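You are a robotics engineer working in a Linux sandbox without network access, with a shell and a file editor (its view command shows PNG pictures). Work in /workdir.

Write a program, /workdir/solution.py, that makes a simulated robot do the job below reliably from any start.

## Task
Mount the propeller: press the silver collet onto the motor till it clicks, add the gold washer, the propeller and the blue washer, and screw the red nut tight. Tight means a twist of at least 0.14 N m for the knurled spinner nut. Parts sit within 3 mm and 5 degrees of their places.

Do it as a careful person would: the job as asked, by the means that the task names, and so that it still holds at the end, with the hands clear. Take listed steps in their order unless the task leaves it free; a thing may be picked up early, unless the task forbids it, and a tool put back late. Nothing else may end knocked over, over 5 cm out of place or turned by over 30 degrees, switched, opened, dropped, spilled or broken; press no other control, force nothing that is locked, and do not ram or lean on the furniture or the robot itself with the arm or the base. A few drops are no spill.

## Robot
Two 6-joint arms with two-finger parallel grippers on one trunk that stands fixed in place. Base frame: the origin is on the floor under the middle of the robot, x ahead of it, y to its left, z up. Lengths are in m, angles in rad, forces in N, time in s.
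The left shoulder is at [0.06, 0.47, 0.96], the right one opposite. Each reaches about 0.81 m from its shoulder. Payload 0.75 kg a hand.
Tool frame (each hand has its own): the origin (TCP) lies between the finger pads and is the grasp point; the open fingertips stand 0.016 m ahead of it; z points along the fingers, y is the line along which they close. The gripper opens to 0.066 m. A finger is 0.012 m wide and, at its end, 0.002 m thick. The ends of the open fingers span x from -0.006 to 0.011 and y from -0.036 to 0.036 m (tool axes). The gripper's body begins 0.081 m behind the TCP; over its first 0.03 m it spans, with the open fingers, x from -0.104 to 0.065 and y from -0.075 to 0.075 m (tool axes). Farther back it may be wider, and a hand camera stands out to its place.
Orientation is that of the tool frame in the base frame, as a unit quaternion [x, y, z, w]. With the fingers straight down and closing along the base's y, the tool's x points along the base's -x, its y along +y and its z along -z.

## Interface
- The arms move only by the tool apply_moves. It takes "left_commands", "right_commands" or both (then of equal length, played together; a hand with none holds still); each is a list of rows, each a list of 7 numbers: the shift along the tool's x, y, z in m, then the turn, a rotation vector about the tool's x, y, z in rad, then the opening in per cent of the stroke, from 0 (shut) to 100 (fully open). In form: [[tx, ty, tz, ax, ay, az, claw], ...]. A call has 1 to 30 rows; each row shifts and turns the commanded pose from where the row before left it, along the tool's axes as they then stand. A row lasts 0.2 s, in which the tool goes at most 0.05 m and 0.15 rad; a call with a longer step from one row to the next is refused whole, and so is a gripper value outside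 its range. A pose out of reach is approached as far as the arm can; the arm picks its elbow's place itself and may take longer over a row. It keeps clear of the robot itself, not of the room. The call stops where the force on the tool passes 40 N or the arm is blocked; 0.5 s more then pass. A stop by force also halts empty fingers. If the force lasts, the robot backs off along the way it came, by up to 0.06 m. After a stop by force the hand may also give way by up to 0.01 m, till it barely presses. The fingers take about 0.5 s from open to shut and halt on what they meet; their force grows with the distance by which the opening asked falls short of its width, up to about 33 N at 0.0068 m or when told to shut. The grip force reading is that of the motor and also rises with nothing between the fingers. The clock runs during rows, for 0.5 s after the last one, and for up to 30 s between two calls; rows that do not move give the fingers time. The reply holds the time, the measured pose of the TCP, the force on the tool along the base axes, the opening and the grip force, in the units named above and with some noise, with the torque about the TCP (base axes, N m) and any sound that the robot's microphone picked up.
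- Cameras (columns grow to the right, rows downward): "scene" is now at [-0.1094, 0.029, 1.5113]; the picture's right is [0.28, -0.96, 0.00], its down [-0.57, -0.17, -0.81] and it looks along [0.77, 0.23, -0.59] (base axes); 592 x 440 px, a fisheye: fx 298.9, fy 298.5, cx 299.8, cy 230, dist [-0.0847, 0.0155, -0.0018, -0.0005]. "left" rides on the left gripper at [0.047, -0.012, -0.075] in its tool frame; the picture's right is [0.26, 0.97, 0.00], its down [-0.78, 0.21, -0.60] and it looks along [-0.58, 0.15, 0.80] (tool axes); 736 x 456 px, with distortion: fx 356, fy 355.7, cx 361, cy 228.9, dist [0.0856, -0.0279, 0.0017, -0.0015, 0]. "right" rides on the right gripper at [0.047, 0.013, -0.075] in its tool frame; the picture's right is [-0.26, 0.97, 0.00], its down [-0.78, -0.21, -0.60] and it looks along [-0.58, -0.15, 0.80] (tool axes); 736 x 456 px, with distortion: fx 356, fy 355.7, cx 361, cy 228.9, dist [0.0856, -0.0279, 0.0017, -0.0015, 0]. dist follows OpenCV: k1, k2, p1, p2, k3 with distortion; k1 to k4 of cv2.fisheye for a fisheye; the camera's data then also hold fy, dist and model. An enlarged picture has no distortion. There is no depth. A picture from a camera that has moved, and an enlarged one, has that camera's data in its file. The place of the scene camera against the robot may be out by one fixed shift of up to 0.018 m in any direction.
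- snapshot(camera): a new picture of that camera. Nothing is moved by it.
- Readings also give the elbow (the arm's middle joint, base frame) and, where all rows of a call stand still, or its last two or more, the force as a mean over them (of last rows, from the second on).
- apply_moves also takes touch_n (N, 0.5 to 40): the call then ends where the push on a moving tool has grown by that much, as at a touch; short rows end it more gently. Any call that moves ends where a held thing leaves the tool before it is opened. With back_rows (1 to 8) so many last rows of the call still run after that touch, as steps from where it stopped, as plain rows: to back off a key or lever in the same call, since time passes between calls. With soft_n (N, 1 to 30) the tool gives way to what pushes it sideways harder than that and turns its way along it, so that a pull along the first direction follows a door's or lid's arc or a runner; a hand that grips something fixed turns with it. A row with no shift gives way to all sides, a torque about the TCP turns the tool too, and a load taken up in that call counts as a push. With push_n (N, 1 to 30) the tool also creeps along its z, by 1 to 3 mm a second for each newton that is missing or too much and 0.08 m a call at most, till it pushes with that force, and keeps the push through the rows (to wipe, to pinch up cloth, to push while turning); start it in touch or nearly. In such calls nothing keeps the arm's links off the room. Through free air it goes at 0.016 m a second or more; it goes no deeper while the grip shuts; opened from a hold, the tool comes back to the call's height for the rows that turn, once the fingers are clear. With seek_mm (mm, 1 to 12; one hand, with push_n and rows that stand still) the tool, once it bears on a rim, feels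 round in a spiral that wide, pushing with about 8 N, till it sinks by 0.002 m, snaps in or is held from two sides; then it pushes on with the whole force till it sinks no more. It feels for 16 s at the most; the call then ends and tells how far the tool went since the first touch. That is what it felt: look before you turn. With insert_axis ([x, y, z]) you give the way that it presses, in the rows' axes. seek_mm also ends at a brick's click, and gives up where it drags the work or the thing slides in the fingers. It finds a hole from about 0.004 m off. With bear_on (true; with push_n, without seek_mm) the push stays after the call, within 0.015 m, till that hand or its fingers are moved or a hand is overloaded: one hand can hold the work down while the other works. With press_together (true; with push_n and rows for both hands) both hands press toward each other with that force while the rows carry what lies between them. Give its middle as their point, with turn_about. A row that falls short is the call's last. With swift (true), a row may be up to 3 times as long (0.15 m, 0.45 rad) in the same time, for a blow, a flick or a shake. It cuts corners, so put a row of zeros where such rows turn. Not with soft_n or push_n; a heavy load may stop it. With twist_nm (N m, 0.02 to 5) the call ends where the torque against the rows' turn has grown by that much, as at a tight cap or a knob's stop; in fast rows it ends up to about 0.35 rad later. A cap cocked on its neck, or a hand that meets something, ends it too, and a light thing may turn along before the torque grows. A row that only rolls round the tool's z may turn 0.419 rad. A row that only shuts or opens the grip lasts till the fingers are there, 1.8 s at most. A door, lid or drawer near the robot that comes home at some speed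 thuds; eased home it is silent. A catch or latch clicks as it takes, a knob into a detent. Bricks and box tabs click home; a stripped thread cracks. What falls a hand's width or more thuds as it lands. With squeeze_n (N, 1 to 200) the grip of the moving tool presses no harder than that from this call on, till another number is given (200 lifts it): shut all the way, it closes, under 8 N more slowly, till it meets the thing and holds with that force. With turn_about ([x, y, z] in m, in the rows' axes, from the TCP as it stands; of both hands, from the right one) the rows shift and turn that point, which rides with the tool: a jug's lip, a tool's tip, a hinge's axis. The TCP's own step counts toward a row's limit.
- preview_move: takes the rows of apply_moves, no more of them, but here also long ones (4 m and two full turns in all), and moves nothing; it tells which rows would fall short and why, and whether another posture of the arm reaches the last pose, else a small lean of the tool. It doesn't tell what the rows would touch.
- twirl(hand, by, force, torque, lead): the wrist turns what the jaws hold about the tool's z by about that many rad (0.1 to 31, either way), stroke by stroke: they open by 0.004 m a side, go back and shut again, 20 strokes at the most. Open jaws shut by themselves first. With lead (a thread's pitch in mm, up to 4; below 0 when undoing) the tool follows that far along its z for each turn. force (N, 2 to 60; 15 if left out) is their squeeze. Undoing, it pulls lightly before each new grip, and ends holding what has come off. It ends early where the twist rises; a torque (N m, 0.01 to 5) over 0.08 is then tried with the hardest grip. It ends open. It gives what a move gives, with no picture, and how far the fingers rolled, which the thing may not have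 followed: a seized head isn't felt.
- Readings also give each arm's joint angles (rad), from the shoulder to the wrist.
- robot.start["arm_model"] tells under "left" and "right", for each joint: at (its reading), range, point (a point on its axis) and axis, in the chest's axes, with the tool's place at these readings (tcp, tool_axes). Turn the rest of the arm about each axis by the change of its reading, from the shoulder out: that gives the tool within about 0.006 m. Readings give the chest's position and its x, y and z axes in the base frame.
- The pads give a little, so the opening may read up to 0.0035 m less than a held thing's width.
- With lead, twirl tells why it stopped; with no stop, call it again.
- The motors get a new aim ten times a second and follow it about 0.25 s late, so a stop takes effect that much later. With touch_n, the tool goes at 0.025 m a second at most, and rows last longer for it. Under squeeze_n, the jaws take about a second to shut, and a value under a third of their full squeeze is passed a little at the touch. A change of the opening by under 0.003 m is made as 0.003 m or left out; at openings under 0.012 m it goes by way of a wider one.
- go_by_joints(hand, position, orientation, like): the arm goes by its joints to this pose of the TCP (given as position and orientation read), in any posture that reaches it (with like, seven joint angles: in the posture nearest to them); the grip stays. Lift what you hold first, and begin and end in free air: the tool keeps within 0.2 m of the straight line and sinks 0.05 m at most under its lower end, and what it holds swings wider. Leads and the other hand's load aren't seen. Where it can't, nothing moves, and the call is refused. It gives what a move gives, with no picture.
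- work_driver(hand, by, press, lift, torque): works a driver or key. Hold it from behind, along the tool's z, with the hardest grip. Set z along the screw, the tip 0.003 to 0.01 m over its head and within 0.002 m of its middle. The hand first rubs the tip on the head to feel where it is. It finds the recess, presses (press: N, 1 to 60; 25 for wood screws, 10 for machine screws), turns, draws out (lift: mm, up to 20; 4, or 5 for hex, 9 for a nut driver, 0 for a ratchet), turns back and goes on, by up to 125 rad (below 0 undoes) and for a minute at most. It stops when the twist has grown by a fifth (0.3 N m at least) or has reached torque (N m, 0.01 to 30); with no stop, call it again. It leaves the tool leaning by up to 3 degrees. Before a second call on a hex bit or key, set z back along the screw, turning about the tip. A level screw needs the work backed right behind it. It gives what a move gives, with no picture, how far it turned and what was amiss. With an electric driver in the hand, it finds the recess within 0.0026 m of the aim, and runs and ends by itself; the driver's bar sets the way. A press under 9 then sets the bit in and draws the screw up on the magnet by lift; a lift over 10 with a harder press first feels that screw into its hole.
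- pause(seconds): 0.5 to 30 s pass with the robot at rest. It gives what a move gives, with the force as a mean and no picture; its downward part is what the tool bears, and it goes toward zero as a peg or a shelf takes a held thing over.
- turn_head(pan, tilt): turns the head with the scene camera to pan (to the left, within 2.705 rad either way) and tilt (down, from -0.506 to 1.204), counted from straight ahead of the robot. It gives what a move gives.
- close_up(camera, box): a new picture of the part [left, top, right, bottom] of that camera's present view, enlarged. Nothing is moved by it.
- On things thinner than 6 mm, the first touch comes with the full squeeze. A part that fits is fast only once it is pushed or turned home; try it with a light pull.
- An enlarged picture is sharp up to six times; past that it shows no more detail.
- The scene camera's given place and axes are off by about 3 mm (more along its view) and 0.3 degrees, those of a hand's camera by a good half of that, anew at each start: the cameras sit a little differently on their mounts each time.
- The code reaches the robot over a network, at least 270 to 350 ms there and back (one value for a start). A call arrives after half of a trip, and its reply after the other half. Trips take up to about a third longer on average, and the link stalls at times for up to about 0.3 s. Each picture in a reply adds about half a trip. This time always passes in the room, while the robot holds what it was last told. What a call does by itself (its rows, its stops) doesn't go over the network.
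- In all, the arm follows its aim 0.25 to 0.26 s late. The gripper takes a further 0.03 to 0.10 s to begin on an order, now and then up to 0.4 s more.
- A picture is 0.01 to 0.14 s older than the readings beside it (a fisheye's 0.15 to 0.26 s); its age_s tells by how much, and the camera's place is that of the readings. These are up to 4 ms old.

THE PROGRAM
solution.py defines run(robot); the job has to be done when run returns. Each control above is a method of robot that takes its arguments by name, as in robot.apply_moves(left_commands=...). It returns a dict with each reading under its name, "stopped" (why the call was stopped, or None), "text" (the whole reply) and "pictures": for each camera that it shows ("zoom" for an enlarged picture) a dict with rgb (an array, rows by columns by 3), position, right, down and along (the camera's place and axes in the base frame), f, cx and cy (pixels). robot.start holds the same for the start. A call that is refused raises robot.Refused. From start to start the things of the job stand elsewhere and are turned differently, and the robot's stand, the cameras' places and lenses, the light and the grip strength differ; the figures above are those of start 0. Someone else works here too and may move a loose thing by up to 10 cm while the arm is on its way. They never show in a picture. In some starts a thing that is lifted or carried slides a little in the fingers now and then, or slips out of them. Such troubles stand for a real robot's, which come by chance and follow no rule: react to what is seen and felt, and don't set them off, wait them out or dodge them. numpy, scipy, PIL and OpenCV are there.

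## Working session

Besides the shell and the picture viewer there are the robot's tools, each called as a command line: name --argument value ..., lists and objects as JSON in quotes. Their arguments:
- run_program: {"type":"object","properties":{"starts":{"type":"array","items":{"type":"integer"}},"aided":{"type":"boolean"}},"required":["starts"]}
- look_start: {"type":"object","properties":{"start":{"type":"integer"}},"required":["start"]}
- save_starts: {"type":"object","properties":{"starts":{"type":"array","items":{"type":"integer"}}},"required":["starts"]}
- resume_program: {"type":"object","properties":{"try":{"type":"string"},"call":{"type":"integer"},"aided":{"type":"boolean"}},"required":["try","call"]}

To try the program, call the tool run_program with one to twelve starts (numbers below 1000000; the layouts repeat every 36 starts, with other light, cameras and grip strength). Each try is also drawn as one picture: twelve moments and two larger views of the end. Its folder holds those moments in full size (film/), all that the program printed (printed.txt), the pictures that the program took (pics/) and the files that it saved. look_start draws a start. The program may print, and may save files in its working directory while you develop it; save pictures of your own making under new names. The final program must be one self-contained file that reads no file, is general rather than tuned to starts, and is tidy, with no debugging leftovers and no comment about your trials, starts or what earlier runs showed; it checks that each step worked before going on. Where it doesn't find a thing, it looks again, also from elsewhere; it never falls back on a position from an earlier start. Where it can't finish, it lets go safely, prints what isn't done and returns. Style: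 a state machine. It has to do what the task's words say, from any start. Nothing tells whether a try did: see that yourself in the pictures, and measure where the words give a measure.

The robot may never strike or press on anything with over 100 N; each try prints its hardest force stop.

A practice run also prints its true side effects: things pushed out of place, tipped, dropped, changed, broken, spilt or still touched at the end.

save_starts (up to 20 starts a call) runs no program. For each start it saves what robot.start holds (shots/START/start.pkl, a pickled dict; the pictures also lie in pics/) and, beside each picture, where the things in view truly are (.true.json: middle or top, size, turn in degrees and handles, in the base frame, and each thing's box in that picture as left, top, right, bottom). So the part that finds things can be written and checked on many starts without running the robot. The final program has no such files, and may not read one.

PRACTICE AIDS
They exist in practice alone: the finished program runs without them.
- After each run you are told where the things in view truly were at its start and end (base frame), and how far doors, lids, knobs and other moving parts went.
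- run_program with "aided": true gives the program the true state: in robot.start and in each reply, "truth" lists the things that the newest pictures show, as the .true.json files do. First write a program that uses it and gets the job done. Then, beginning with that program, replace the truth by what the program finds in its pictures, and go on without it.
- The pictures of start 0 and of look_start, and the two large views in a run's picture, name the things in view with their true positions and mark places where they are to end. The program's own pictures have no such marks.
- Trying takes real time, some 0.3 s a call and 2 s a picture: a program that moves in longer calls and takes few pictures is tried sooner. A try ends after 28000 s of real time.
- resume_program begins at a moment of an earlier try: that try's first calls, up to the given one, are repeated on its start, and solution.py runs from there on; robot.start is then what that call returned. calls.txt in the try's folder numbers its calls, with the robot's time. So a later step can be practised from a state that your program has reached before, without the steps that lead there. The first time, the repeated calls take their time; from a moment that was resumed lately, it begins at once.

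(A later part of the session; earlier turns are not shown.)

run_program --starts '[0,5,8]' --aided true

```text
start 0: the program ran to its end; ended at 804 s after 404 calls; force stops 0; side effects: prop nut is still touched; picture: runs/012_start0/film.png
truly, at the start (base frame, m): drive washer middle [0.502, 0.175, 0.867], turned 157.0 degrees; propeller middle [0.403, 0.21, 0.866], turned -94.0 degrees; prop washer middle [0.416, -0.102, 0.881], turned -70.0 degrees; collet middle [0.455, 0.23, 0.866], turned 167.0 degrees; knurled spinner nut middle [0.458, -0.183, 0.875], turned -91.0 degrees; peg block middle [0.432, -0.067, 0.872], turned -70.0 degrees
truly, at the end (base frame, m): drive washer middle [0.505, 0.055, 0.974], turned 163.0 degrees; propeller middle [0.505, 0.055, 0.987], turned -73.0 degrees; prop washer middle [0.506, 0.055, 0.995], turned -122.0 degrees; collet middle [0.505, 0.055, 0.986], turned 45.0 degrees; knurled spinner nut middle [0.505, 0.055, 1.025], turned -91.0 degrees; peg block middle [0.432, -0.067, 0.872], turned -70.0 degrees; flight battery middle [0.69, 0.0, 0.876], turned -86.0 degrees; multimeter lead middle [0.665, 0.147, 0.868]; multimeter plug middle [0.723, 0.09, 0.864], turned 21.0 degrees; flight battery middle [0.765, 0.0, 0.876], turned -90.0 degrees; multimeter dial middle [0.796, 0.17, 0.902], turned to -50.0 degrees (shut -50.0, open 50.0); spare wing rib middle [0.65, 0.305, 0.862], turned -87.0 degrees; multimeter middle [0.81, 0.17, 0.882], turned -90.0 degrees; fire tray middle [0.828, -0.115, 0.874], turned -90.0 degrees; sanding block middle [0.778, 0.305, 0.875], turned -88.0 degrees; charge lead middle [0.882, 0.012, 0.864]
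truly, parts that move: multimeter dial turns from -50 (shut) to 50 (open) degrees: -50 at the start, -50 to -50 on the way, -50 at the end

start 5: the program ran to its end; ended at 274 s after 88 calls; force stops 0; side effects: prop collet is still touched; prop nut is still touched; picture: runs/012_start5/film.png
truly, at the start (base frame, m): drive washer middle [0.361, 0.184, 0.872], turned 44.0 degrees; propeller middle [0.343, 0.163, 0.866], turned -110.0 degrees; prop washer middle [0.333, -0.103, 0.881], turned -97.0 degrees; collet middle [0.33, -0.208, 0.866], turned -93.0 degrees; knurled spinner nut middle [0.463, -0.102, 0.875], turned -19.0 degrees; peg block middle [0.363, -0.08, 0.872], turned -97.0 degrees; multimeter lead middle [0.565, 0.147, 0.868]; flight battery middle [0.59, 0.0, 0.876], turned -86.0 degrees; multimeter plug middle [0.623, 0.09, 0.864], turned 21.0 degrees; spare wing rib middle [0.55, 0.305, 0.862], turned -87.0 degrees
truly, at the end (base frame, m): drive washer middle [0.361, 0.184, 0.872], turned 44.0 degrees; propeller middle [0.343, 0.163, 0.866], turned -110.0 degrees; prop washer middle [0.335, -0.102, 0.881], turned -97.0 degrees; collet middle [0.331, -0.042, 0.971], turned -61.0 degrees; knurled spinner nut middle [0.471, -0.098, 0.873], turned -80.0 degrees; peg block middle [0.365, -0.078, 0.872], turned -97.0 degrees; flight battery middle [0.59, 0.0, 0.876], turned -86.0 degrees; multimeter lead middle [0.565, 0.147, 0.868]; flight battery middle [0.665, 0.0, 0.876], turned -90.0 degrees; flight battery middle [0.566, -0.338, 0.876], turned -90.0 degrees; fire tray middle [0.728, -0.115, 0.874], turned -90.0 degrees; multimeter dial middle [0.696, 0.17, 0.902], turned to -50.0 degrees (shut -50.0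, open 50.0); spare wing rib middle [0.55, 0.305, 0.862], turned -87.0 degrees; multimeter middle [0.71, 0.17, 0.882], turned -90.0 degrees; radio receiver middle [0.629, -0.361, 0.865], turned -90.0 degrees; charge lead middle [0.782, 0.012, 0.864]
truly, parts that move: multimeter dial turns from -50 (shut) to 50 (open) degrees: -50 at the start, -50 to -50 on the way, -50 at the end

start 8: the program ran to its end; ended at 388 s after 149 calls; force stops 0; side effects: none; picture: runs/012_start8/film.png
truly, at the start (base frame, m): drive washer middle [0.368, -0.26, 0.867], turned 72.0 degrees; propeller middle [0.349, 0.184, 0.866], turned -131.0 degrees; prop washer middle [0.293, -0.162, 0.881], turned -90.0 degrees; collet middle [0.398, -0.137, 0.866], turned -85.0 degrees; knurled spinner nut middle [0.245, -0.047, 0.875], turned 154.0 degrees; peg block middle [0.32, -0.135, 0.872], turned -90.0 degrees; flight battery middle [0.516, -0.388, 0.876], turned -90.0 degrees; battery plug middle [0.516, -0.424, 0.894], turned -90.0 degrees; flight battery middle [0.54, -0.05, 0.876], turned -86.0 degrees; spare wing rib middle [0.5, 0.255, 0.862], turned -87.0 degrees; long black supply lead middle [0.554, -0.38, 0.863]; long red supply lead middle [0.556, -0.385, 0.863]
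truly, at the end (base frame, m): drive washer middle [0.355, 0.005, 0.975], turned -166.0 degrees; propeller middle [0.317, 0.117, 0.866], turned 163.0 degrees; prop washer middle [0.293, -0.162, 0.881], turned -90.0 degrees; knurled spinner nut middle [0.245, -0.047, 0.875], turned 154.0 degrees; multimeter lead middle [0.515, 0.098, 0.868]; spare wing rib middle [0.5, 0.255, 0.862], turned -87.0 degrees; peg block middle [0.32, -0.135, 0.872], turned -90.0 degrees; flight battery middle [0.54, -0.05, 0.876], turned -86.0 degrees; multimeter middle [0.66, 0.12, 0.882], turned -90.0 degrees; flight battery middle [0.615, -0.05, 0.876], turned -90.0 degrees; black battery lead middle [0.548, -0.534, 0.871]; red battery lead middle [0.551, -0.527, 0.871]; flight controller middle [0.563, -0.538, 0.869], turned 46.0 degrees; yellow data tail middle [0.585, -0.564, 0.895]; teal data tail middle [0.585, -0.566, 0.893]; lilac data tail middle [0.587, -0.563, 0.891]
truly, parts that move: multimeter dial turns from -50 (shut) to 50 (open) degrees: -50 at the start, -50 to -50 on the way, -50 at the end; voltage knob turns from -150 (shut) to 150 (open) degrees: -150 at the start, -150 to -150 on the way, -150 at the end; tweezers prong turns from 0 (shut) to 5 (open) degrees: -0 at the start, -0 to -0 on the way, -0 at the end
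```

```bash
cd /workdir; cut -c1-210 runs/012_start0/out.txt | grep -v 'learn s' | head -120
```

```text
== CALIBRATE  call 3 clock 3 cpu 1
   [5] travel left via 0 q [0.52, -0.24, 1.6, -0.0, 1.78, 0.52] left [ 0.2  0.8  0.4  0.  -0.2 -0.1] w 65.9
   [8] travel right via 0 q [-0.52, -0.24, 1.6, 0.0, 1.78, -0.52] left [ 0.1  0.9  0.3 -0.2 -0.3  0.1] w 65.9
   [17] travel left via 0 q [-0.56, 0.06, 1.49, -0.0, 1.59, -0.5] left [-0.  -0.  -0.1  0.1 -0.   0.1] w 65.9
   [19] travel left via 0 q [-0.92, 0.45, 1.07, 0.0, 1.32, 0.6] left [-0.1  0.1 -0.4 -0.1 -0.1 -0.2] w 65.9
   [21] travel left via 0 q [-0.92, 0.79, 0.57, 0.0, 1.24, -0.9] left [-0.1  0.1 -0.7  0.3  0.  -0.3] w 65.9
   [23] travel left via 0 q [-0.55, 0.28, 1.38, 0.0, 0.98, -2.0] left [ 0.  -0.1  0.4  0.  -0.2 -0.1] w 65.9
   [25] travel left via 0 q [0.52, -0.24, 1.6, -0.0, 1.78, 0.52] left [-0.1  0.6  0.4  0.   0.1  0.1] w 65.9
   [26] travel right via 0 q [0.56, 0.06, 1.49, 0.0, 1.59, 0.5] left [ 0.2  0.  -0.3  0.1  0.   0.3] w 65.9
   [28] travel right via 0 q [0.92, 0.45, 1.07, -0.0, 1.32, -0.6] left [ 0.  -0.3  0.1  0.1 -0.6 -0.1] w 65.9
   [30] travel right via 0 q [0.92, 0.79, 0.57, -0.0, 1.24, 0.9] left [-0.  -0.2 -0.3 -0.1 -0.3  0.2] w 65.9
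   [32] travel right via 0 q [0.55, 0.28, 1.38, -0.0, 0.98, 2.0] left [-0.3  0.   0.1  0.5  0.1 -0.3] w 65.9
   [34] travel right via 0 q [-0.52, -0.24, 1.6, 0.0, 1.78, -0.52] left [ 0.1  0.8  0.2 -0.2  0.3 -0.1] w 65.9
   fit[calibrate] motor: 498.9 62.9 59.0 tilt 0.0@0 sup 0.21 col 0.59 moved [-1.1 -1.1 -0.   0.   0.   0. ]  
   fit[calibrate] motor: 471.2 61.4 59.0 tilt 0.0@0 sup 0.08 col 0.43 moved [-2.8 -0.6 -0.   0.   0.   0. ]  
   motor [498.9  62.9 860. ]
== INSPECT  call 34 clock 95 cpu 36
   [36] travel left via 0 q [-0.74, 0.43, 1.47, 0.56, 1.14, 1.48] left [-0.2  0.1 -0.3  0.3  0.1 -0.2] w 65.9
   tri silver collet: 445.7 237.5 5.5 tilt 95.3@93 sup 0.28 col 0.88 from 445.2 237.2 6.0 tilt 95.7@93 T[455 230 6 t96] 
   [39] travel left via 0 q [-0.76, 0.68, 1.09, 0.54, 1.26, 1.54] left [-0.1 -0.3  0.2  0.3 -0.3 -0.2] w 65.9
   tri gold washer: 494.4 183.2 6.8 tilt 0.5@151 sup 0.50 col 1.00 from 494.9 183.5 6.5 tilt 1.8@-175 T[502 175 7 t0] 
   [42] travel left via 0 q [-0.84, 0.29, 1.67, 0.57, 0.96, 1.67] left [-0.1  0.2 -0.3 -0.2  0.3  0.3] w 65.9
   tri propeller: 395.3 216.5 5.9 tilt 0.9@58 sup 0.42 col 0.80 from 395.2 216.7 6.0 tilt 0.6@36 T[403 210 6 t0] 
   [45] travel left via 2 q [-1.08, 0.89, 0.74, 0.31, 0.8, 2.62] left [-0.1 -0.1 -0.5  0.2  0.2 -0. ] w 65.9
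   tri blue washer: 412.2 -94.8 21.3 tilt 1.4@21 sup 0.58 col 1.00 from 412.1 -94.6 21.5 tilt 1.4@-35 T[416 -102 21 t0] 
   [49] travel left via 1 q [0.52, -0.24, 1.6, -0.0, 1.78, 0.52] left [-0.7  0.6  0.2  0.2  0.3 -0.8] w 65.9
   [51] travel right via 0 q [0.81, 0.6, 1.2, -0.58, 1.36, -1.48] left [-0.2 -0.2 -0.1 -0.3 -0.2 -0.4] w 65.9
   tri red nut: 455.5 -175.9 15.0 tilt 90.3@-90 sup 0.45 col 0.95 from 455.7 -175.8 15.0 tilt 89.7@-91 T[458 -183 15 t90] 
== CHOOSE  call 53 clock 171 cpu 44
   plan silver collet cost 4.2 left h 12.0 lean 55 
== PICK silver collet call 53 clock 171 cpu 44
   [55] travel right via 0 q [-0.52, -0.24, 1.6, 0.0, 1.78, -0.52] left [-0.6  1.2 -0.1  0.3  0.1 -0.6] w 65.9
   [57] travel left via 0 q [-0.29, 0.48, 1.67, -0.87, 0.86, -1.42] left [-0.2  0.1  0.4 -0.5 -0.5  0.4] w 25.1
   fit[pick] silver collet: 445.7 237.7 4.9 tilt 96.2@92 sup 0.26 col 0.79 moved [-0.6  0.2 -0.1 -0.9 -0.2 -1.5] T[455 230 6 t96] 
   [60] glide x1 left [-0.3 -0.1  0.8 -0.1  0.3 -0.2] F [ 0.  -0.2  0.5] w 25.1
   [60] settle x0 left [-0.3 -0.1  0.8 -0.1  0.3 -0.2] F [ 0.  -0.2  0.5] w 25.1
   [61] glide x1 left [-0.8  0.8 -0.   0.2  0.2 -0.2] F [0.9 0.2 3. ] w 25.1
   [62] settle x1 left [-0.7  0.4 -0.9  0.3  0.  -0.4] F [-0.2 -0.8  4.6] w 24.8
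   [63] grip 0 -> 10.5 F [-1.   0.2  5.8] 32.9
   [64] glide x1 left [ 2.4 -1.6  3.4 -0.6 -0.2  0.2] F [ 0.9 -0.4 -4. ] w 10.5
== ALIGN silver collet call 64 clock 205 cpu 45
   [66] travel left via 2 q [-0.48, 0.98, 0.57, -0.95, 1.42, 1.46] left [-0.2 -0.3  0.6 -0.1 -0.1  0.2] w 10.5
   [67] glide x1 left [-0.  -1.7  9.1 -0.7 -0.7  0.1] F [ 8.8 -4.6 -0.7] w 10.5
   fit[measure_grasp] silver collet: 498.4 65.9 142.1 tilt 0.7@-101 sup 0.26 col 0.80 moved [ 1.  -0.2 -2.4 -0.1 -0.9 -0. ] T[504 58 143 t0] 
== SEAT silver collet call 70 clock 221 cpu 47
   [71] glide x1 left [ 1.9  0.8  1.6 -0.2 -0.3  0. ] F [-8.1  3.8 -0.7] w 10.5
   [76] settle x5 left [-0.4 -0.2  0.2 -0.2 -0.   0.1] F [ 7.1 -4.1 -1.1] w 10.5
   fit[measure_grasp] silver collet: 498.2 64.1 146.1 tilt 0.4@-100 sup 0.26 col 0.79 moved [-0.1 -0.1  0.2  0.4  0.   0. ] T[504 56 146 t0] 
   [87] settle x8 left [-1.3 -1.4  2.5 -0.3 -0.1 -0.2] F [-1.8  0.9 -1.3] w 10.5
   [88] glide x1 left [-0.   0.5 -5.3  0.4  0.4  0.1] F [ 9.  -4.   5.1] w 10.5
   [89] glide x1 left [ 2.2  1.   4.4 -0.2 -0.3  0.2] F [-9.4  5.1 -2.1] w 10.5
== SEAT silver collet call 89 clock 252 cpu 49
   [90] glide x1 left [-2.2 -0.9  0.3  0.2  0.5  0.3] F [ 2.1 -1.   1.1] w 10.5
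   [98] settle x8 left [-0.2 -1.3  3.1 -0.4 -0.3  0. ] F [ 5.1 -2.7 -0.4] w 10.5
   fit[measure_grasp] silver collet: 498.2 65.7 142.7 tilt 0.7@-35 sup 0.26 col 0.80 moved [-0.1  0.3 -0.   0.2  0.3 -0. ] T[504 58 143 t1] 
   [109] settle x8 left [-0.5 -0.2  2.8  0.  -0.3  0.3] F [12.6 -6.8  1.6] w 10.5
   [110] glide x1 left [-0.1 -0.4 -5.4  0.5  0.8 -0. ] F [10.3 -5.8  3.2] w 10.5
   [111] glide x1 left [-0.2 -1.   5.  -0.7 -0.3 -0. ] F [-7.6  3.5 -2.4] w 10.5
== SEAT silver collet call 111 clock 284 cpu 50
   [112] glide x1 left [-0.2  0.3  2.4 -0.2  0.   0.2] F [ 8.5 -4.   0.7] w 10.5
   [112] settle x0 left [-0.2  0.3  1.4 -0.2  0.  -0. ] F [ 8.5 -4.   0.7] w 10.5
   fit[measure_grasp] silver collet: 497.8 63.7 144.0 tilt 0.1@-46 sup 0.26 col 0.79 moved [-0.1 -0.3 -0.3  0.   0.1  0. ] T[503 56 144 t1] 
   [117] settle x2 left [-0.3 -0.3 -0.4 -0.1  0.1  0.2] F [ 6.3 -4.2  0.6] w 10.5
   [118] glide x1 left [-1.2  0.9  0.9  0.6  0.   0.1] F [ 3.3 -2.4  4.7] w 10.5
   [119] glide x1 left [-0.7  1.  -0.8  0.4  0.3 -0. ] F [ 8.7 -6.6  1.9] w 10.5
   [120] glide x1 left [-0.9  1.1 -4.5  0.6  0.5  0.2] F [-3.4  1.8  5.8] w 10.5
   [121] glide x1 left [-1.6  1.2 -7.9  1.3 -0.  -0. ] F [ 5.5 -0.2 13.5] w 10.5
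   [122] glide x1 left [ -1.5   1.1 -12.    1.5   0.1  -0. ] F [ 5.6 -0.9 10.4] w 10.5
   [123] glide x1 left [ -1.6   1.1 -15.5   1.9   0.1  -0.2] F [-3.   2.6 12.1] w 10.5
   [124] glide x1 left [ -1.8   1.6 -18.7   2.1   0.3  -0.1] F [ 0.7  1.9 16.4] w 10.5 heard: snap
   [125] glide x1 left [ 0.8 -0.3 -0.2  0.1 -0.1  0.1] F [ 2.8 -0.5  3.2] w 10.5
   [126] grip 25 -> 25.4 F [ 1.3 -0.9 -0.3] 0.2
   [127] glide x1 left [-0.3 -1.1  3.  -0.2 -0.1 -0.1] F [-9.4  4.9 -2.1] w 25.4
== CHECK silver collet call 127 clock 318 cpu 52
   [129] travel left via 0 q [0.52, -0.24, 1.6, -0.0, 1.78, 0.52] left [-0.1  0.5  0.1  0.1  0.2 -0.1] w 65.6
   fit[check] silver collet: 498.9 62.9 126.6 tilt 0.1@94 sup 0.25 col 0.81 moved [ 0.  -0.1  0.6 -0.1 -0.  -0. ] T[505 55 126 t0] 
== SURVEY silver collet call 130 clock 326 cpu 52
   fit[is_there] gold washer: 494.6 183.4 6.7 tilt 1.2@-180 sup 0.26 col 0.92 moved [ 0.2  0.2 -0.1  0.2 -0.8  0. ] T[502 175 7 t0] 
   fit[is_there] propeller: 395.4 216.8 5.8 tilt 0.8@68 sup 0.27 col 0.69 moved [ 0.1  0.3 -0.1  0.1 -0.2  0. ] T[403 210 6 t0] 
   fit[is_there] blue washer: 412.4 -94.7 21.1 tilt 1.5@-11 sup 0.27 col 0.92 moved [ 0.2  0.1 -0.2  0.8  0.2 -0. ] T[416 -102 21 t0] 
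   fit[is_there] red nut: 455.6 -175.8 15.1 tilt 89.6@-91 sup 0.20 col 0.93 moved [ 0.2  0.1 -0.2 -0.7  0.  -0.3] T[458 -183 15 t90] 
== INSPECT silver collet call 138 clock 326 cpu 57
== CHOOSE silver collet call 138 clock 326 cpu 57
   plan gold washer cost 1.0 left h 12.0 lean -35 
== PICK gold washer call 138 clock 326 cpu 57
   [139] travel left via 0 q [-0.37, 0.72, 1.21, -0.66, 1.1, -1.52] left [-0.2 -0.1 -0.4  0.  -0.  -0.5] w 40.5
   fit[pick] gold washer: 494.1 183.4 6.0 tilt 0.2@66 sup 0.57 col 1.00 moved [-0.4  0.2 -0.7  0.1  0.5 -0. ] T[502 175 7 t0] 
   [142] glide x1 left [-0.3  1.   2.3  0.   0.1  0.5] F [-1.3  0.2  0.1] w 40.5
   [142] settle x0 left [-0.3  1.   2.3  0.   0.1  0.5] F [-1.3  0.2  0.1] w 40.5
   [143] glide x1 left [ 0.1  0.7  1.8  0.1 -0.   0.5] F [ 1.4 -0.2  1.6] w 40.5
   [143] settle x0 left [ 0.1  0.7  0.8  0.1 -0.   0.5] F [ 1.4 -0.2  1.6] w 40.5
   [144] grip 0 -> 26.2 F [0.  0.7 3.3] 33.7
   [145] glide x1 left [ 0.2 -1.1  7.4 -0.4 -0.9 -0.5] F [ 0.2 -0.1 -4.1] w 26.2
== ALIGN gold washer call 145 clock 354 cpu 58
   [146] travel left via 2 q [-0.59, 0.83, 0.58, -0.51, 1.32, -2.17] left [-0.2 -0.1 -1.   0.2  0.4 -0.5] w 26.2
   [147] glide x1 left [-1.7 -0.6  7.2 -0.6 -0.3  0. ] F [ 8.  -5.2  1.7] w 26.2
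   fit[measure_grasp] gold washer: 500.0 64.4 162.3 tilt 1.5@-75 sup 0.42 col 1.00 moved [-1.  -0.4  2.5  0.8 -0.  -0. ] T[506 56 162 t1] 
== SEAT gold washer call 150 clock 361 cpu 60
   [151] glide x1 left [-0.  -0.4 -0.3 -0.   0.1  0.1] F [ 9.6 -5.9  2.1] w 26.2
   [151] settle x0 left [ 0.  -0.4 -1.3 -0.   0.1  0. ] F [ 9.6 -5.9  2.1] w 26.2
   fit[measure_grasp] gold washer: 500.1 64.5 161.9 tilt 0.1@-124 sup 0.43 col 1.00 moved [ 0.1  0.2 -0.   0.1  0.1  0. ] T[506 57 162 t1] 
   [158] settle x4 left [ 0.1 -0.2  1.2 -0.2 -0.5  0.2] F [ 5.4 -2.9 -1.8] w 26.2
   [159] glide x1 left [-1.1  0.9 -2.1  0.   0.2  0.1] F [ 8.4 -5.6  2.1] w 26.2
   [160] glide x1 left [ -2.2   0.7 -14.1   1.6   0.6  -0.3] F [-4.5  5.  15.1] w 26.2
   [161] grip 41 -> 41.3 F [ 1.  -0.5  1.7] 0.1
   [162] glide x1 left [ 0.   0.   3.3 -0.2 -0.2 -0.1] F [-6.3  4.1 -3.4] w 41.3
== CHECK gold washer call 162 clock 385 cpu 61
   [164] travel left via 0 q [0.52, -0.24, 1.6, -0.0, 1.78, 0.52] left [-0.3  0.4  0.4  0.1  0.1 -0.4] w 65.9
   fit[check] gold washer: 498.9 62.7 113.8 tilt 0.7@-159 sup 0.28 col 0.94 moved [ 0.1 -0.2  0.3  0.2 -0.6  0. ] T[505 55 114 t0] 
== SURVEY gold washer call 165 clock 394 cpu 61
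   fit[is_there] propeller: 395.4 216.8 5.7 tilt 0.7@48 sup 0.27 col 0.69 moved [ 0.1  0.3 -0.2  0.2 -0.  -0. ] T[403 210 6 t0] 
   fit[is_there] blue washer: 412.4 -94.7 21.1 tilt 1.4@-8 sup 0.27 col 0.92 moved [ 0.2  0.1 -0.2  0.7  0.2 -0. ] T[416 -102 21 t0] 
   fit[is_there] red nut: 455.6 -175.7 15.0 tilt 89.7@-91 sup 0.20 col 0.96 moved [ 0.2  0.2 -0.2 -0.6  0.  -0.3] T[458 -183 15 t90] 
== INSPECT gold washer call 173 clock 394 cpu 67
== CHOOSE gold washer call 173 clock 394 cpu 67
   plan propeller cost 1.0 left h 9.0 lean -40 
== PICK propeller call 173 clock 394 cpu 67
   [175] travel left via 0 q [-0.33, 0.42, 1.77, -0.88, 0.92, -1.3] left [-0.1  0.1  0.1 -0.1 -0.  -0.3] w 35.1
   fit[pick] propeller: 395.0 216.4 5.1 tilt 1.5@70 sup 0.42 col 0.79 moved [-0.3 -0.1 -0.8 -0.6  0.   0. ] T[403 210 6 t0] 
   [178] glide x1 left [-0.7  2.2 -0.3 -0.1  0.5  0.4] F [1.7 0.  2.2] w 35.1
```

View /workdir/runs/012_start0/film.png

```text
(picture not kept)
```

```bash
cd /workdir; cut -c1-200 runs/012_start0/out.txt | grep -v 'learn s' | grep -v is_there | tail -n +112 | awk '{ if ($0 ~ /== SEAT/) n++; print }' | cut -c1-170 | head -130
```

```text
   fit[pick] propeller: 395.0 216.4 5.1 tilt 1.5@70 sup 0.42 col 0.79 moved [-0.3 -0.1 -0.8 -0.6  0.   0. ] T[403 210 6 t0] 
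   [178] glide x1 left [-0.7  2.2 -0.3 -0.1  0.5  0.4] F [1.7 0.  2.2] w 35.1
   [180] settle x2 left [-0.2  0.9  1.6  0.  -0.   0.1] F [ 0.2 -1.2  1.4] w 35.1
   [181] glide x1 left [-2.1 -0.6  1.6 -0.   0.2  0. ] F [0.7 0.7 2.4] w 34.8
   [187] settle x6 left [ 0.2 -0.1  0.   0.1 -0.1  0.4] F [-1.5  0.4  3. ] w 34.6
   [188] grip 0 -> 20.8 F [-3.  1.  0.] 33.0
   [189] glide x1 left [-0.3 -0.6  3.1 -0.2 -0.   0.3] F [ 0.7 -1.4 -4.1] w 20.8
== ALIGN propeller call 189 clock 436 cpu 68
   [190] travel left via 2 q [-0.63, 0.62, 0.97, -0.46, 0.92, -2.43] left [-0.4 -0.3  0.3  0.2 -0.3 -0.3] w 20.8
   [191] glide x1 left [-0.8  0.9 -3.1  0.   0.2  0.4] F [ 4.6 -3.6  2.3] w 20.8
   fit[measure_grasp] propeller: 499.2 62.3 172.0 tilt 0.4@-135 sup 0.34 col 0.71 moved [-0.5 -1.5  0.9  0.6 -0.1  0. ] T[505 54 172 t1] 
== SEAT propeller call 194 clock 443 cpu 70
   [195] glide x1 left [-1.5  0.8  3.4  0.  -0.   0.2] F [ 1.1 -1.7  1.9] w 20.8
   [198] settle x3 left [-0.6  0.2  0.6 -0.3 -0.2  0.1] F [-0.1 -1.  -2.6] w 20.8
   fit[measure_grasp] propeller: 500.3 64.2 160.5 tilt 0.5@177 sup 0.32 col 0.74 moved [ 0.3  0.1  1.2 -0.2 -0.5 -0. ] T[507 56 160 t1] 
   [209] settle x8 left [-0.7 -0.8 -1.7 -0.1 -0.1  0.2] F [ 0.5  0.2 -1.1] w 20.8
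   [210] glide x1 left [-3.3  2.  -6.6  0.9  0.5  0. ] F [0.7 0.5 6.8] w 20.8
   [211] glide x1 left [ 1.   0.8  5.7 -0.6 -0.4  0.4] F [-0.1 -0.2 -3. ] w 20.8
== SEAT propeller call 211 clock 472 cpu 71
   [212] glide x1 left [-0.5  1.5 -3.   0.3  0.2  0.5] F [ 5.2 -3.5  0.9] w 20.8
   [215] settle x3 left [ 0.5  0.   0.5 -0.2 -0.2  0.2] F [ 0.4 -0.2 -0.6] w 20.8
   fit[measure_grasp] propeller: 499.5 64.3 158.8 tilt 0.4@-126 sup 0.32 col 0.71 moved [ 0.1 -0.1 -0.7  0.1 -0.3 -0. ] T[506 56 159 t2] 
   [219] settle x1 left [-0.3  0.1 -1.3 -0.1  0.2 -0.1] F [ 1.5 -1.2 -0.4] w 20.8
   [220] glide x1 left [-1.4  1.8 -4.9  1.1  0.4  0.2] F [-0.2  1.4 10.9] w 20.8
   [221] glide x1 left [-0.  -2.3  5.1 -0.6 -0.3 -0.1] F [-1.   1.7 -2.5] w 20.8
== SEAT propeller call 221 clock 486 cpu 73
   [222] glide x1 left [-0.5 -0.2 -1.6 -0.1  0.3  0.2] F [ 3.4 -3.1  1.2] w 20.8
   [230] settle x8 left [-1.1 -0.7 -1.6 -0.2 -0.2 -0.2] F [-0.5  0.5 -3. ] w 20.8
   fit[measure_grasp] propeller: 500.9 65.2 161.9 tilt 0.5@-100 sup 0.32 col 0.74 moved [ 0.  -0.   0.4  0.2 -0.3 -0. ] T[507 57 162 t2] 
   [237] settle x4 left [-0.   0.3  1.5 -0.5 -0.7  0.3] F [ 3.9 -1.4  0.5] w 20.8
   [238] glide x1 left [-0.3  1.5 -4.8  0.5  0.   0.3] F [ 4.6 -3.   4.4] w 20.8
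   [239] glide x1 left [ 0.7 -0.7  3.7 -0.1 -0.1  0.1] F [ 0.4 -0.3 -3.1] w 20.8
== SEAT propeller call 239 clock 513 cpu 74
   [240] glide x1 left [-1.4  1.   1.   0.1 -0.1  0.3] F [-0.1  0.4  1.2] w 20.8
   [243] settle x3 left [-0.8 -0.2 -0.7 -0.3 -0.2  0.2] F [-2.   2.5 -2.7] w 20.8
   fit[measure_grasp] propeller: 500.7 64.4 160.9 tilt 0.6@-57 sup 0.32 col 0.69 moved [-0.1 -0.   0.1  0.2  0.1 -0. ] T[507 56 161 t2] 
   [254] settle x8 left [ 1.9 -1.5  1.3 -0.8 -1.2  0.5] F [ 0.   0.  -2.3] w 20.8
   [255] glide x1 left [-0.1  1.2 -1.9  0.2  0.3  0.6] F [ 5.  -4.2 -0.3] w 20.8
   [256] glide x1 left [-0.2  1.9 -2.   0.7  0.3  0.6] F [-5.1  5.4 10.7] w 20.8
   [257] grip 35 -> 34.8 F [0.9 0.  1.9] 0.0
   [258] glide x1 left [-1.8 -0.9  7.5 -0.9 -0.4  0. ] F [-0.3 -0.4 -3.2] w 34.8
== CHECK propeller call 258 clock 543 cpu 76
   [260] travel left via 0 q [0.52, -0.24, 1.6, -0.0, 1.78, 0.52] left [0.6 0.4 0.5 0.  0.3 0.5] w 65.9
   fit[check] propeller: 499.0 62.7 126.8 tilt 0.4@-162 sup 0.24 col 0.53 moved [ 0.1 -0.2  0.8  0.1 -0.4 -0. ] T[505 55 127 t0] 
== SURVEY propeller call 261 clock 552 cpu 76
== INSPECT propeller call 269 clock 552 cpu 81
== CHOOSE propeller call 269 clock 552 cpu 81
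   plan blue washer cost 0.0 left h 4.0 lean -35 
== PICK blue washer call 269 clock 552 cpu 81
   [272] travel left via 1 q [-1.09, 0.98, 0.71, 0.25, 0.83, 2.61] left [-0.1 -0.2 -0.1  0.2  0.1  0.1] w 36.7
   fit[pick] blue washer: 412.3 -94.9 20.3 tilt 1.8@55 sup 0.62 col 1.00 moved [ 0.1 -0.2 -1.  -1.  -0.3  0. ] T[416 -102 21 t0] 
   [275] glide x1 left [-0.   1.6  4.  -0.1 -0.2  0.1] F [ 1.2 -0.9  1.4] w 36.7
   [278] settle x3 left [-0.2 -1.   2.9 -0.3 -0.2  0.2] F [ 1.6 -4.  -1.4] w 36.7
   [279] glide x1 left [-1.1 -0.5  2.5 -0.2  0.1  0. ] F [0.5 0.8 1.5] w 36.7
   [286] settle x7 left [ 0.6 -0.4  0.7 -0.2 -0.2  0.2] F [ 1.5 -3.5 -2.3] w 36.7
   [287] grip 0 -> 23.0 F [ 2.2 -2.1  0.5] 33.0
   [288] glide x1 left [ 0.3  0.8  2.2  0.2 -0.2  0.2] F [ 2.6 -3.4 -2.2] w 23.0
== ALIGN blue washer call 288 clock 602 cpu 82
   [292] travel left via 2 q [-0.59, 0.82, 0.62, -0.51, 1.29, -2.16] left [ 0.1  0.3 -0.9 -0.1  0.6 -0.2] w 23.0
   [293] glide x1 left [-0.6  0.8  2.3 -0.2  0.   0. ] F [ 7.9 -4.1  2.1] w 23.0
   fit[measure_grasp] blue washer: 499.0 62.0 164.7 tilt 2.7@-143 sup 0.44 col 1.00 moved [-1.1 -1.   2.2  1.2 -2.1 -0. ] T[505 54 165 t4] 
== SEAT blue washer call 296 clock 627 cpu 84
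   [297] glide x1 left [ 0.9  1.   4.2  0.  -0.1  0.4] F [-0.6  0.4  0.5] w 23.0
   [298] settle x1 left [ 0.3 -0.1 -1.   0.1 -0.2 -0.3] F [-5.   2.9 -2.4] w 23.0
   fit[measure_grasp] blue washer: 500.1 63.7 157.9 tilt 1.4@119 sup 0.41 col 1.00 moved [ 0.3 -0.1  0.5 -1.2 -0.8  0. ] T[506 56 158 t2] 
   [306] settle x5 left [ 0.2 -0.1 -0.8  0.4  0.4  0. ] F [-2.   0.4 -1. ] w 23.0
   [307] glide x1 left [-3.   1.3 -6.   0.7  0.4 -0.4] F [ 1.9  1.8 11.9] w 23.0
   [308] glide x1 left [-0.3 -1.  -4.5 -0.2  0.6  0. ] F [-5.   2.5 -2.8] w 23.0
== SEAT blue washer call 308 clock 647 cpu 85
   [309] glide x1 left [-2.6  1.3  4.7 -0.2 -0.   0. ] F [ 4.5 -1.2  4.6] w 23.0
   [316] settle x7 left [ 0.5 -0.4  0.7 -0.3 -0.2  0.3] F [ 2.4 -0.6 -0.8] w 23.0
   fit[measure_grasp] blue washer: 499.3 64.9 155.6 tilt 1.6@-97 sup 0.42 col 1.00 moved [-0.   0.1 -0.2  1.2 -0.3 -0. ] T[505 57 156 t1] 
   [327] settle x8 left [-0.1  0.5 -2.5 -0.3 -0.2  0.5] F [-1.4  0.5 -2.9] w 23.0
   [328] glide x1 left [-0.6  1.6 -4.6  0.3  0.3  0.2] F [ 4.7 -3.8  0.6] w 23.0
   [329] glide x1 left [-1.2  1.5  5.5 -0.4 -0.4  0.1] F [-7.4  5.8 -3.5] w 23.0
== SEAT blue washer call 329 clock 678 cpu 86
   [330] glide x1 left [-1.   1.1  6.  -0.1 -0.5  0.3] F [ 7.8 -6.2  4.2] w 23.0
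   [338] settle x8 left [-0.2  1.2 -0.7 -0.4 -0.2  0.4] F [ 7.6 -4.2  0.8] w 23.0
   fit[measure_grasp] blue washer: 500.0 63.3 157.5 tilt 0.9@102 sup 0.42 col 1.00 moved [ 0.1  0.   0.2 -1.2 -0.3  0. ] T[506 56 158 t1] 
   [349] settle x8 left [-0.1  0.9  3.9 -0.3 -0.4  0.2] F [ 2.3 -1.6  2.1] w 23.0
   [350] glide x1 left [ 0.6  0.6  8.4 -0.7 -0.8  0.2] F [ 9.4 -5.5  1.4] w 23.0
   [351] glide x1 left [-0.1  1.1  1.7 -0.1 -0.  -0.3] F [ 9.5 -6.2  1.2] w 23.0
   [352] grip 37 -> 37.0 F [ 8.  -4.4  1.2] 0.0
   [353] glide x1 left [-1.4 -0.9  3.5 -0.5 -0.2  0.1] F [-7.9  5.4 -4.2] w 37.0
== CHECK blue washer call 353 clock 714 cpu 87
   [355] travel left via 0 q [0.52, -0.24, 1.6, -0.0, 1.78, 0.52] left [ 0.5  1.1 -0.3  0.1  0.4  0.8] w 65.9
   fit[check] blue washer: 499.0 62.8 135.5 tilt 0.2@-48 sup 0.27 col 0.89 moved [ 0.1 -0.1  1.   0.1  0.1 -0. ] T[505 55 135 t0] 
== SURVEY blue washer call 356 clock 722 cpu 87
== INSPECT blue washer call 364 clock 722 cpu 91
== CHOOSE blue washer call 364 clock 722 cpu 91
   plan red nut cost 1.0 right h 8.5 lean -55 
== PICK red nut call 364 clock 722 cpu 91
   [366] travel right via 0 q [0.44, 0.57, 1.44, 0.65, 0.98, -1.45] left [-0.1  0.  -0.3  0.3  0.1 -0.3] w 42.9
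   fit[pick] red nut: 455.7 -176.3 15.1 tilt 90.2@-91 sup 0.45 col 0.79 moved [ 0.3 -0.4  0.1 -0.   0.  -0.2] T[458 -183 15 t90] 
   [369] glide x1 left [-2.7 -1.1 -0.3  0.1  0.3 -0.1] F [0.6 1.  0.4] w 42.9
   [371] settle x2 left [-0.1 -0.4  2.5  0.3 -0.4 -0.3] F [0.4 0.4 1.1] w 42.9
   [372] glide x1 left [-0.9  1.6  1.   0.1 -0.5  0.2] F [ 0.5 -0.2  1.9] w 42.9
   [376] settle x4 left [ 0.3 -0.7  0.2 -0.2 -0.2 -0.1] F [ 1.   0.3 -2.6] w 42.9
   [377] grip 0 -> 29.2 F [2.2 0.6 0. ] 33.3
   [378] glide x1 left [ 1.3  1.8  2.7  0.5 -0.5  0.1] F [ 0.3  0.  -3.3] w 29.2
== ALIGN red nut call 378 clock 758 cpu 92
   [381] travel right via 2 q [0.68, 1.12, 0.23, 0.71, 1.2, 2.22] left [ 0.  -0.1 -0.4  0.4  0.1  0.2] w 29.2
   [382] glide x1 left [-1.2  0.2 11.3  0.7 -0.7  0.3] F [10.4  7.8  1.2] w 29.2
   fit[measure_grasp] red nut: 500.0 62.9 171.5 tilt 0.9@74 sup 0.31 col 0.90 moved [ 0.1  0.2  1.4 -0.  -0.4  0. ] T[506 55 171 t1] 
== SEAT red nut call 385 clock 775 cpu 93
   [386] glide x1 left [-1.6 -0.3  2.5  0.2  0.2  0.1] F [10.4  8.1  1. ] w 29.2
   [393] settle x7 left [-0.2 -0.7  0.7  0.7 -0.3 -0.4] F [ 1.5  2.1 -1. ] w 29.2
   fit[measure_grasp] red nut: 499.1 64.2 174.4 tilt 0.2@-28 sup 0.32 col 0.85 moved [ 0.3  0.3  1.3  1.  -0.2 -0. ] T[505 56 174 t1] 
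   [404] settle x8 left [-1.1  0.4  4.7  1.  -0.2 -1. ] F [-2.9 -2.7 -2.6] w 29.2
== SCREW red nut call 404 clock 804 cpu 94
END clock 803.5 cpu 94.170470849
```

```bash
cd /workdir; for s in 5 8; do echo "--- $s"; cut -c1-200 runs/012_start$s/out.txt | grep -v 'learn s' | grep -v is_there | tail -n +16 | tail -n 34; done; grep -h 'learn s' runs/012_start0/out.txt | head -12
```

```text
--- 5
== CHOOSE  call 54 clock 178 cpu 42
   plan silver collet cost 8.1 right h 11.0 lean -100 relay 443.8 -204.6 6.0 tilt 96.0@-96
== PICK silver collet call 54 clock 178 cpu 44
   [55] travel right via 2 q [0.84, 0.32, 1.71, -0.08, 1.09, -2.04] left [-0.1 -0.3  0.7 -0.  -0.1 -0.3] w 24.8
   fit[pick] silver collet: 330.3 -206.9 4.6 tilt 95.8@-16 sup 0.26 col 0.63 moved [-0.4  0.6 -0.4 -0.3 -0.2 -1.9] T[330 -208 6 t96] 
   [58] glide x1 left [-0.4 -1.1 -0.1  0.3  0.  -0.1] F [0.5 0.6 1.8] w 24.8
   [58] settle x0 left [-0.4 -1.1 -0.1  0.3  0.  -0.1] F [0.5 0.6 1.8] w 24.8
   [59] glide x1 left [ 0.3 -1.3  0.5 -0.1 -0.2  0.1] F [0.5 1.2 1. ] w 24.8
   [60] settle x1 left [ 0.1 -0.1 -0.1  0.1 -0.4  0.1] F [-0.3 -0.1  0.8] w 24.8
   [61] grip 0 -> 14.6 F [0.  0.1 1.2] 28.8
   [62] grip 25 -> 24.6 F [1.6 1.  0.5] 0.0
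   [63] glide x1 left [ 0.6  0.3  0.  -0.  -0.   0.1] F [-0.2 -0.2 -2.7] w 24.6
== SURVEY silver collet call 63 clock 200 cpu 45
   [65] travel right via 0 q [-0.52, -0.24, 1.6, 0.0, 1.78, -0.52] left [-0.6  0.7 -0.1  0.  -0.2 -0.4] w 65.6
== INSPECT silver collet call 73 clock 210 cpu 56
   [74] travel right via 0 q [0.43, 0.37, 1.63, 0.72, 1.31, 1.2] left [0.1 0.  0.3 0.3 0.1 0.4] w 65.6
   tri silver collet: 330.1 -207.4 4.6 tilt 96.8@-14 sup 0.21 col 0.87 from 329.7 -207.3 6.0 tilt 95.1@-14 T[330 -209 6 t96] 
== CHOOSE silver collet call 76 clock 232 cpu 58
   plan silver collet cost 8.1 right h 11.0 lean -100 relay 443.8 -204.6 6.0 tilt 96.0@168
== PICK silver collet call 76 clock 232 cpu 60
   [79] travel right via 2 q [0.83, 0.32, 1.71, -0.07, 1.09, -2.06] left [ 0.1  0.2  0.5  0.1 -0.2 -0.1] w 25.7
   fit[pick] silver collet: 329.4 -208.2 4.3 tilt 96.3@-15 sup 0.25 col 0.67 moved [-0.5 -0.2 -0.5 -0.3 -0.5 -1.3] T[330 -209 6 t96] 
   [82] glide x1 left [-1.9 -0.5  0.6  0.1 -0.2 -0.1] F [0.4 0.4 1.9] w 25.7
   [83] settle x1 left [ 0.6 -0.4  0.7  0.4 -0.5  0.3] F [ 0.4 -0.2 -0.5] w 25.7
   [84] glide x1 left [-0.7 -0.3  0.1  0.  -0.3 -0.1] F [0.8 1.1 1.8] w 25.7
   [84] settle x0 left [-0.7 -0.3 -0.9  0.  -0.3 -0.1] F [0.8 1.1 1.8] w 25.7
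   [85] grip 0 -> 13.8 F [0.3 1.  5.8] 29.0
   [86] glide x1 left [-0.1  0.1  0.3 -0.  -0.   0.1] F [ 0.2 -0.2 -2.7] w 13.8
== SET_DOWN silver collet call 86 clock 265 cpu 61
   [88] STOP stopped in row 7 (right hand): the arm was blocked (hand on something outside); the commanded pose is now the measured one
SET_DOWN was interrupted: stopped in row 7 (right hand): the arm was blocked (hand on something outside); the commanded pose is now the measured one
== GIVE_UP silver collet call 88 clock 274 cpu 61
Not mounted: silver collet, gold washer, propeller, blue washer, red nut
END clock 273.8 cpu 61.193117794
--- 8
   [110] travel right via 2 q [0.84, 0.51, 1.15, 0.56, 0.99, 2.22] left [ 0.  -0.  -0.1  0.2 -0.  -0.1] w 26.3
   [111] glide x1 left [-0.1 -0.3 -0.4 -0.1 -0.   0. ] F [0.8 1.1 2. ] w 26.3
   fit[measure_grasp] gold washer: 358.1 3.6 169.5 tilt 0.2@12 sup 0.47 col 1.00 moved [ 0.5 -0.7  1.  -0.2  0.1  0. ] T[354 6 170 t0] 
== SEAT gold washer call 114 clock 312 cpu 54
   [115] glide x1 left [-0.2 -0.3  0.6  0.1  0.  -0.3] F [0.6 0.7 2.1] w 26.3
   [115] settle x0 left [-0.1 -0.3 -0.4  0.1  0.   0. ] F [0.6 0.7 2.1] w 26.3
   fit[measure_grasp] gold washer: 359.0 4.1 161.0 tilt 0.1@-173 sup 0.47 col 1.00 moved [ 0.1 -0.  -0.1  0.2 -0.1  0. ] T[354 6 162 t0] 
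   [123] settle x5 left [ 0.1  0.3  0.4 -0.3  0.1  0. ] F [ 1.3  2.9 -1.2] w 26.3
   [124] glide x1 left [ 0.6 -0.9  0.7 -0.1  0.3 -0.2] F [1.3 1.4 2.3] w 26.3
   [125] glide x1 left [ -0.6  -2.5 -14.1  -1.5   0.3   0.4] F [-1.4 -4.8 15.3] w 26.3
   [126] grip 41 -> 41.4 F [-0.2  0.4  0.7] 0.1
   [127] glide x1 left [-0.7  1.6  7.1  0.7 -0.3  0.2] F [ 0.1  0.4 -3.1] w 41.4
== CHECK gold washer call 127 clock 338 cpu 55
   [129] travel right via 0 q [-0.52, -0.24, 1.6, 0.0, 1.78, -0.52] left [-0.2  1.1 -0.  -0.2  0.1 -0.2] w 65.9
   fit[check] gold washer: 359.2 3.0 115.4 tilt 0.7@-137 sup 0.33 col 0.83 moved [ 0.2 -0.4  1.9  0.5 -0.5 -0. ] T[355 5 115 t0] 
== SURVEY gold washer call 130 clock 347 cpu 56
== INSPECT gold washer call 138 clock 347 cpu 62
== CHOOSE gold washer call 138 clock 347 cpu 62
   plan propeller cost 1.0 left h 9.0 lean -45 
== PICK propeller call 138 clock 347 cpu 62
   [140] travel left via 0 q [-1.12, 0.63, 1.45, 0.72, 1.46, 0.94] left [ 0.1  0.1 -0.4  0.4  0.4  0.4] w 35.2
   fit[pick] propeller: 353.6 182.4 5.3 tilt 0.7@165 sup 0.44 col 0.73 moved [ 0.4 -0.1 -0.6  0.4 -1.6  0. ] T[349 184 6 t0] 
   [143] glide x1 left [ 0.6  2.2 -0.8  0.3  0.3  0.4] F [ 0.6 -1.3  1.7] w 35.2
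   [145] settle x2 left [ 0.4 -0.4  0.8 -0.3  0.2  0.2] F [-0.5  1.7  1.7] w 35.2
   [146] glide x1 left [-0.   0.9  0.5  0.1 -0.1  0.1] F [ 0.2 -0.1  1.4] w 35.2
   [146] settle x0 left [-0.   0.9 -0.5  0.1 -0.1  0.1] F [ 0.2 -0.1  1.4] w 35.2
   [147] grip 0 -> 20.7 F [-0.8  2.5  2. ] 31.3
   [148] glide x1 left [ 0.6 -1.3  2.6 -0.2 -0.3 -0. ] F [ 1.2  0.3 -2.9] w 20.7
== ALIGN propeller call 148 clock 381 cpu 63
   [149] STOP stopped in row 29 (left hand): the held thing left the tool; the commanded pose is now the measured one
ALIGN was interrupted: stopped in row 29 (left hand): the held thing left the tool; the commanded pose is now the measured one
== GIVE_UP propeller call 149 clock 388 cpu 63
Not mounted: propeller, blue washer, red nut
END clock 388.2 cpu 63.256180751
   learn surprise [ 0.1  0.8  0.5 -0.   0.  -0.1] rest [ 0.   0.2  0.3 -0.   0.  -0. ]
   learn surprise [-0.  -0.5  0.2  0.  -0.1 -0. ] rest [ 0.  -0.1  0.3 -0.  -0.  -0. ]
   learn surprise [ 0.3  0.5 -0.6  0.1  0.1  0. ] rest [ 0.1  0.3 -0.2  0.   0.1 -0. ]
   learn surprise [-0.7 -0.3 -0.6  0.  -0.  -0.1] rest [-0.2  0.1 -0.6  0.   0.  -0.1]
   learn surprise [-0.9  1.1  0.  -0.2 -0.1 -0.1] rest [-0.4  0.2 -0.  -0.1 -0.  -0. ]
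   learn surprise [-0.4  0.2  1.2  0.  -0.1  0.3] rest [-0.1  0.   0.5  0.  -0.1  0.1]
   learn surprise [-0.5 -0.  -0.4  0.2  0.1 -0.1] rest [-0.4  0.2 -0.2  0.2 -0.  -0. ]
   learn surprise [ 0.1 -0.   0.3  0.  -0.  -0. ] rest [-0.2  0.2  0.   0.2 -0.1 -0. ]
   learn surprise [ 0.3  0.1 -0.  -0.   0.  -0. ] rest [-0.   0.3  0.1  0.1 -0.  -0. ]
   learn surprise [-0.5 -0.1 -0.3  0.  -0.   0.1] rest [-0.3  0.2 -0.2  0.1 -0.1  0. ]
   learn surprise [ 0.4 -0.1  1.2 -0.  -0.   0.1] rest [ 0.   0.1  0.9  0.1 -0.   0.1]
   learn surprise [-0.3 -0.1 -1.1  0.1  0.1 -0.1] rest [-0.4  0.1 -0.1  0.2  0.1 -0. ]
```

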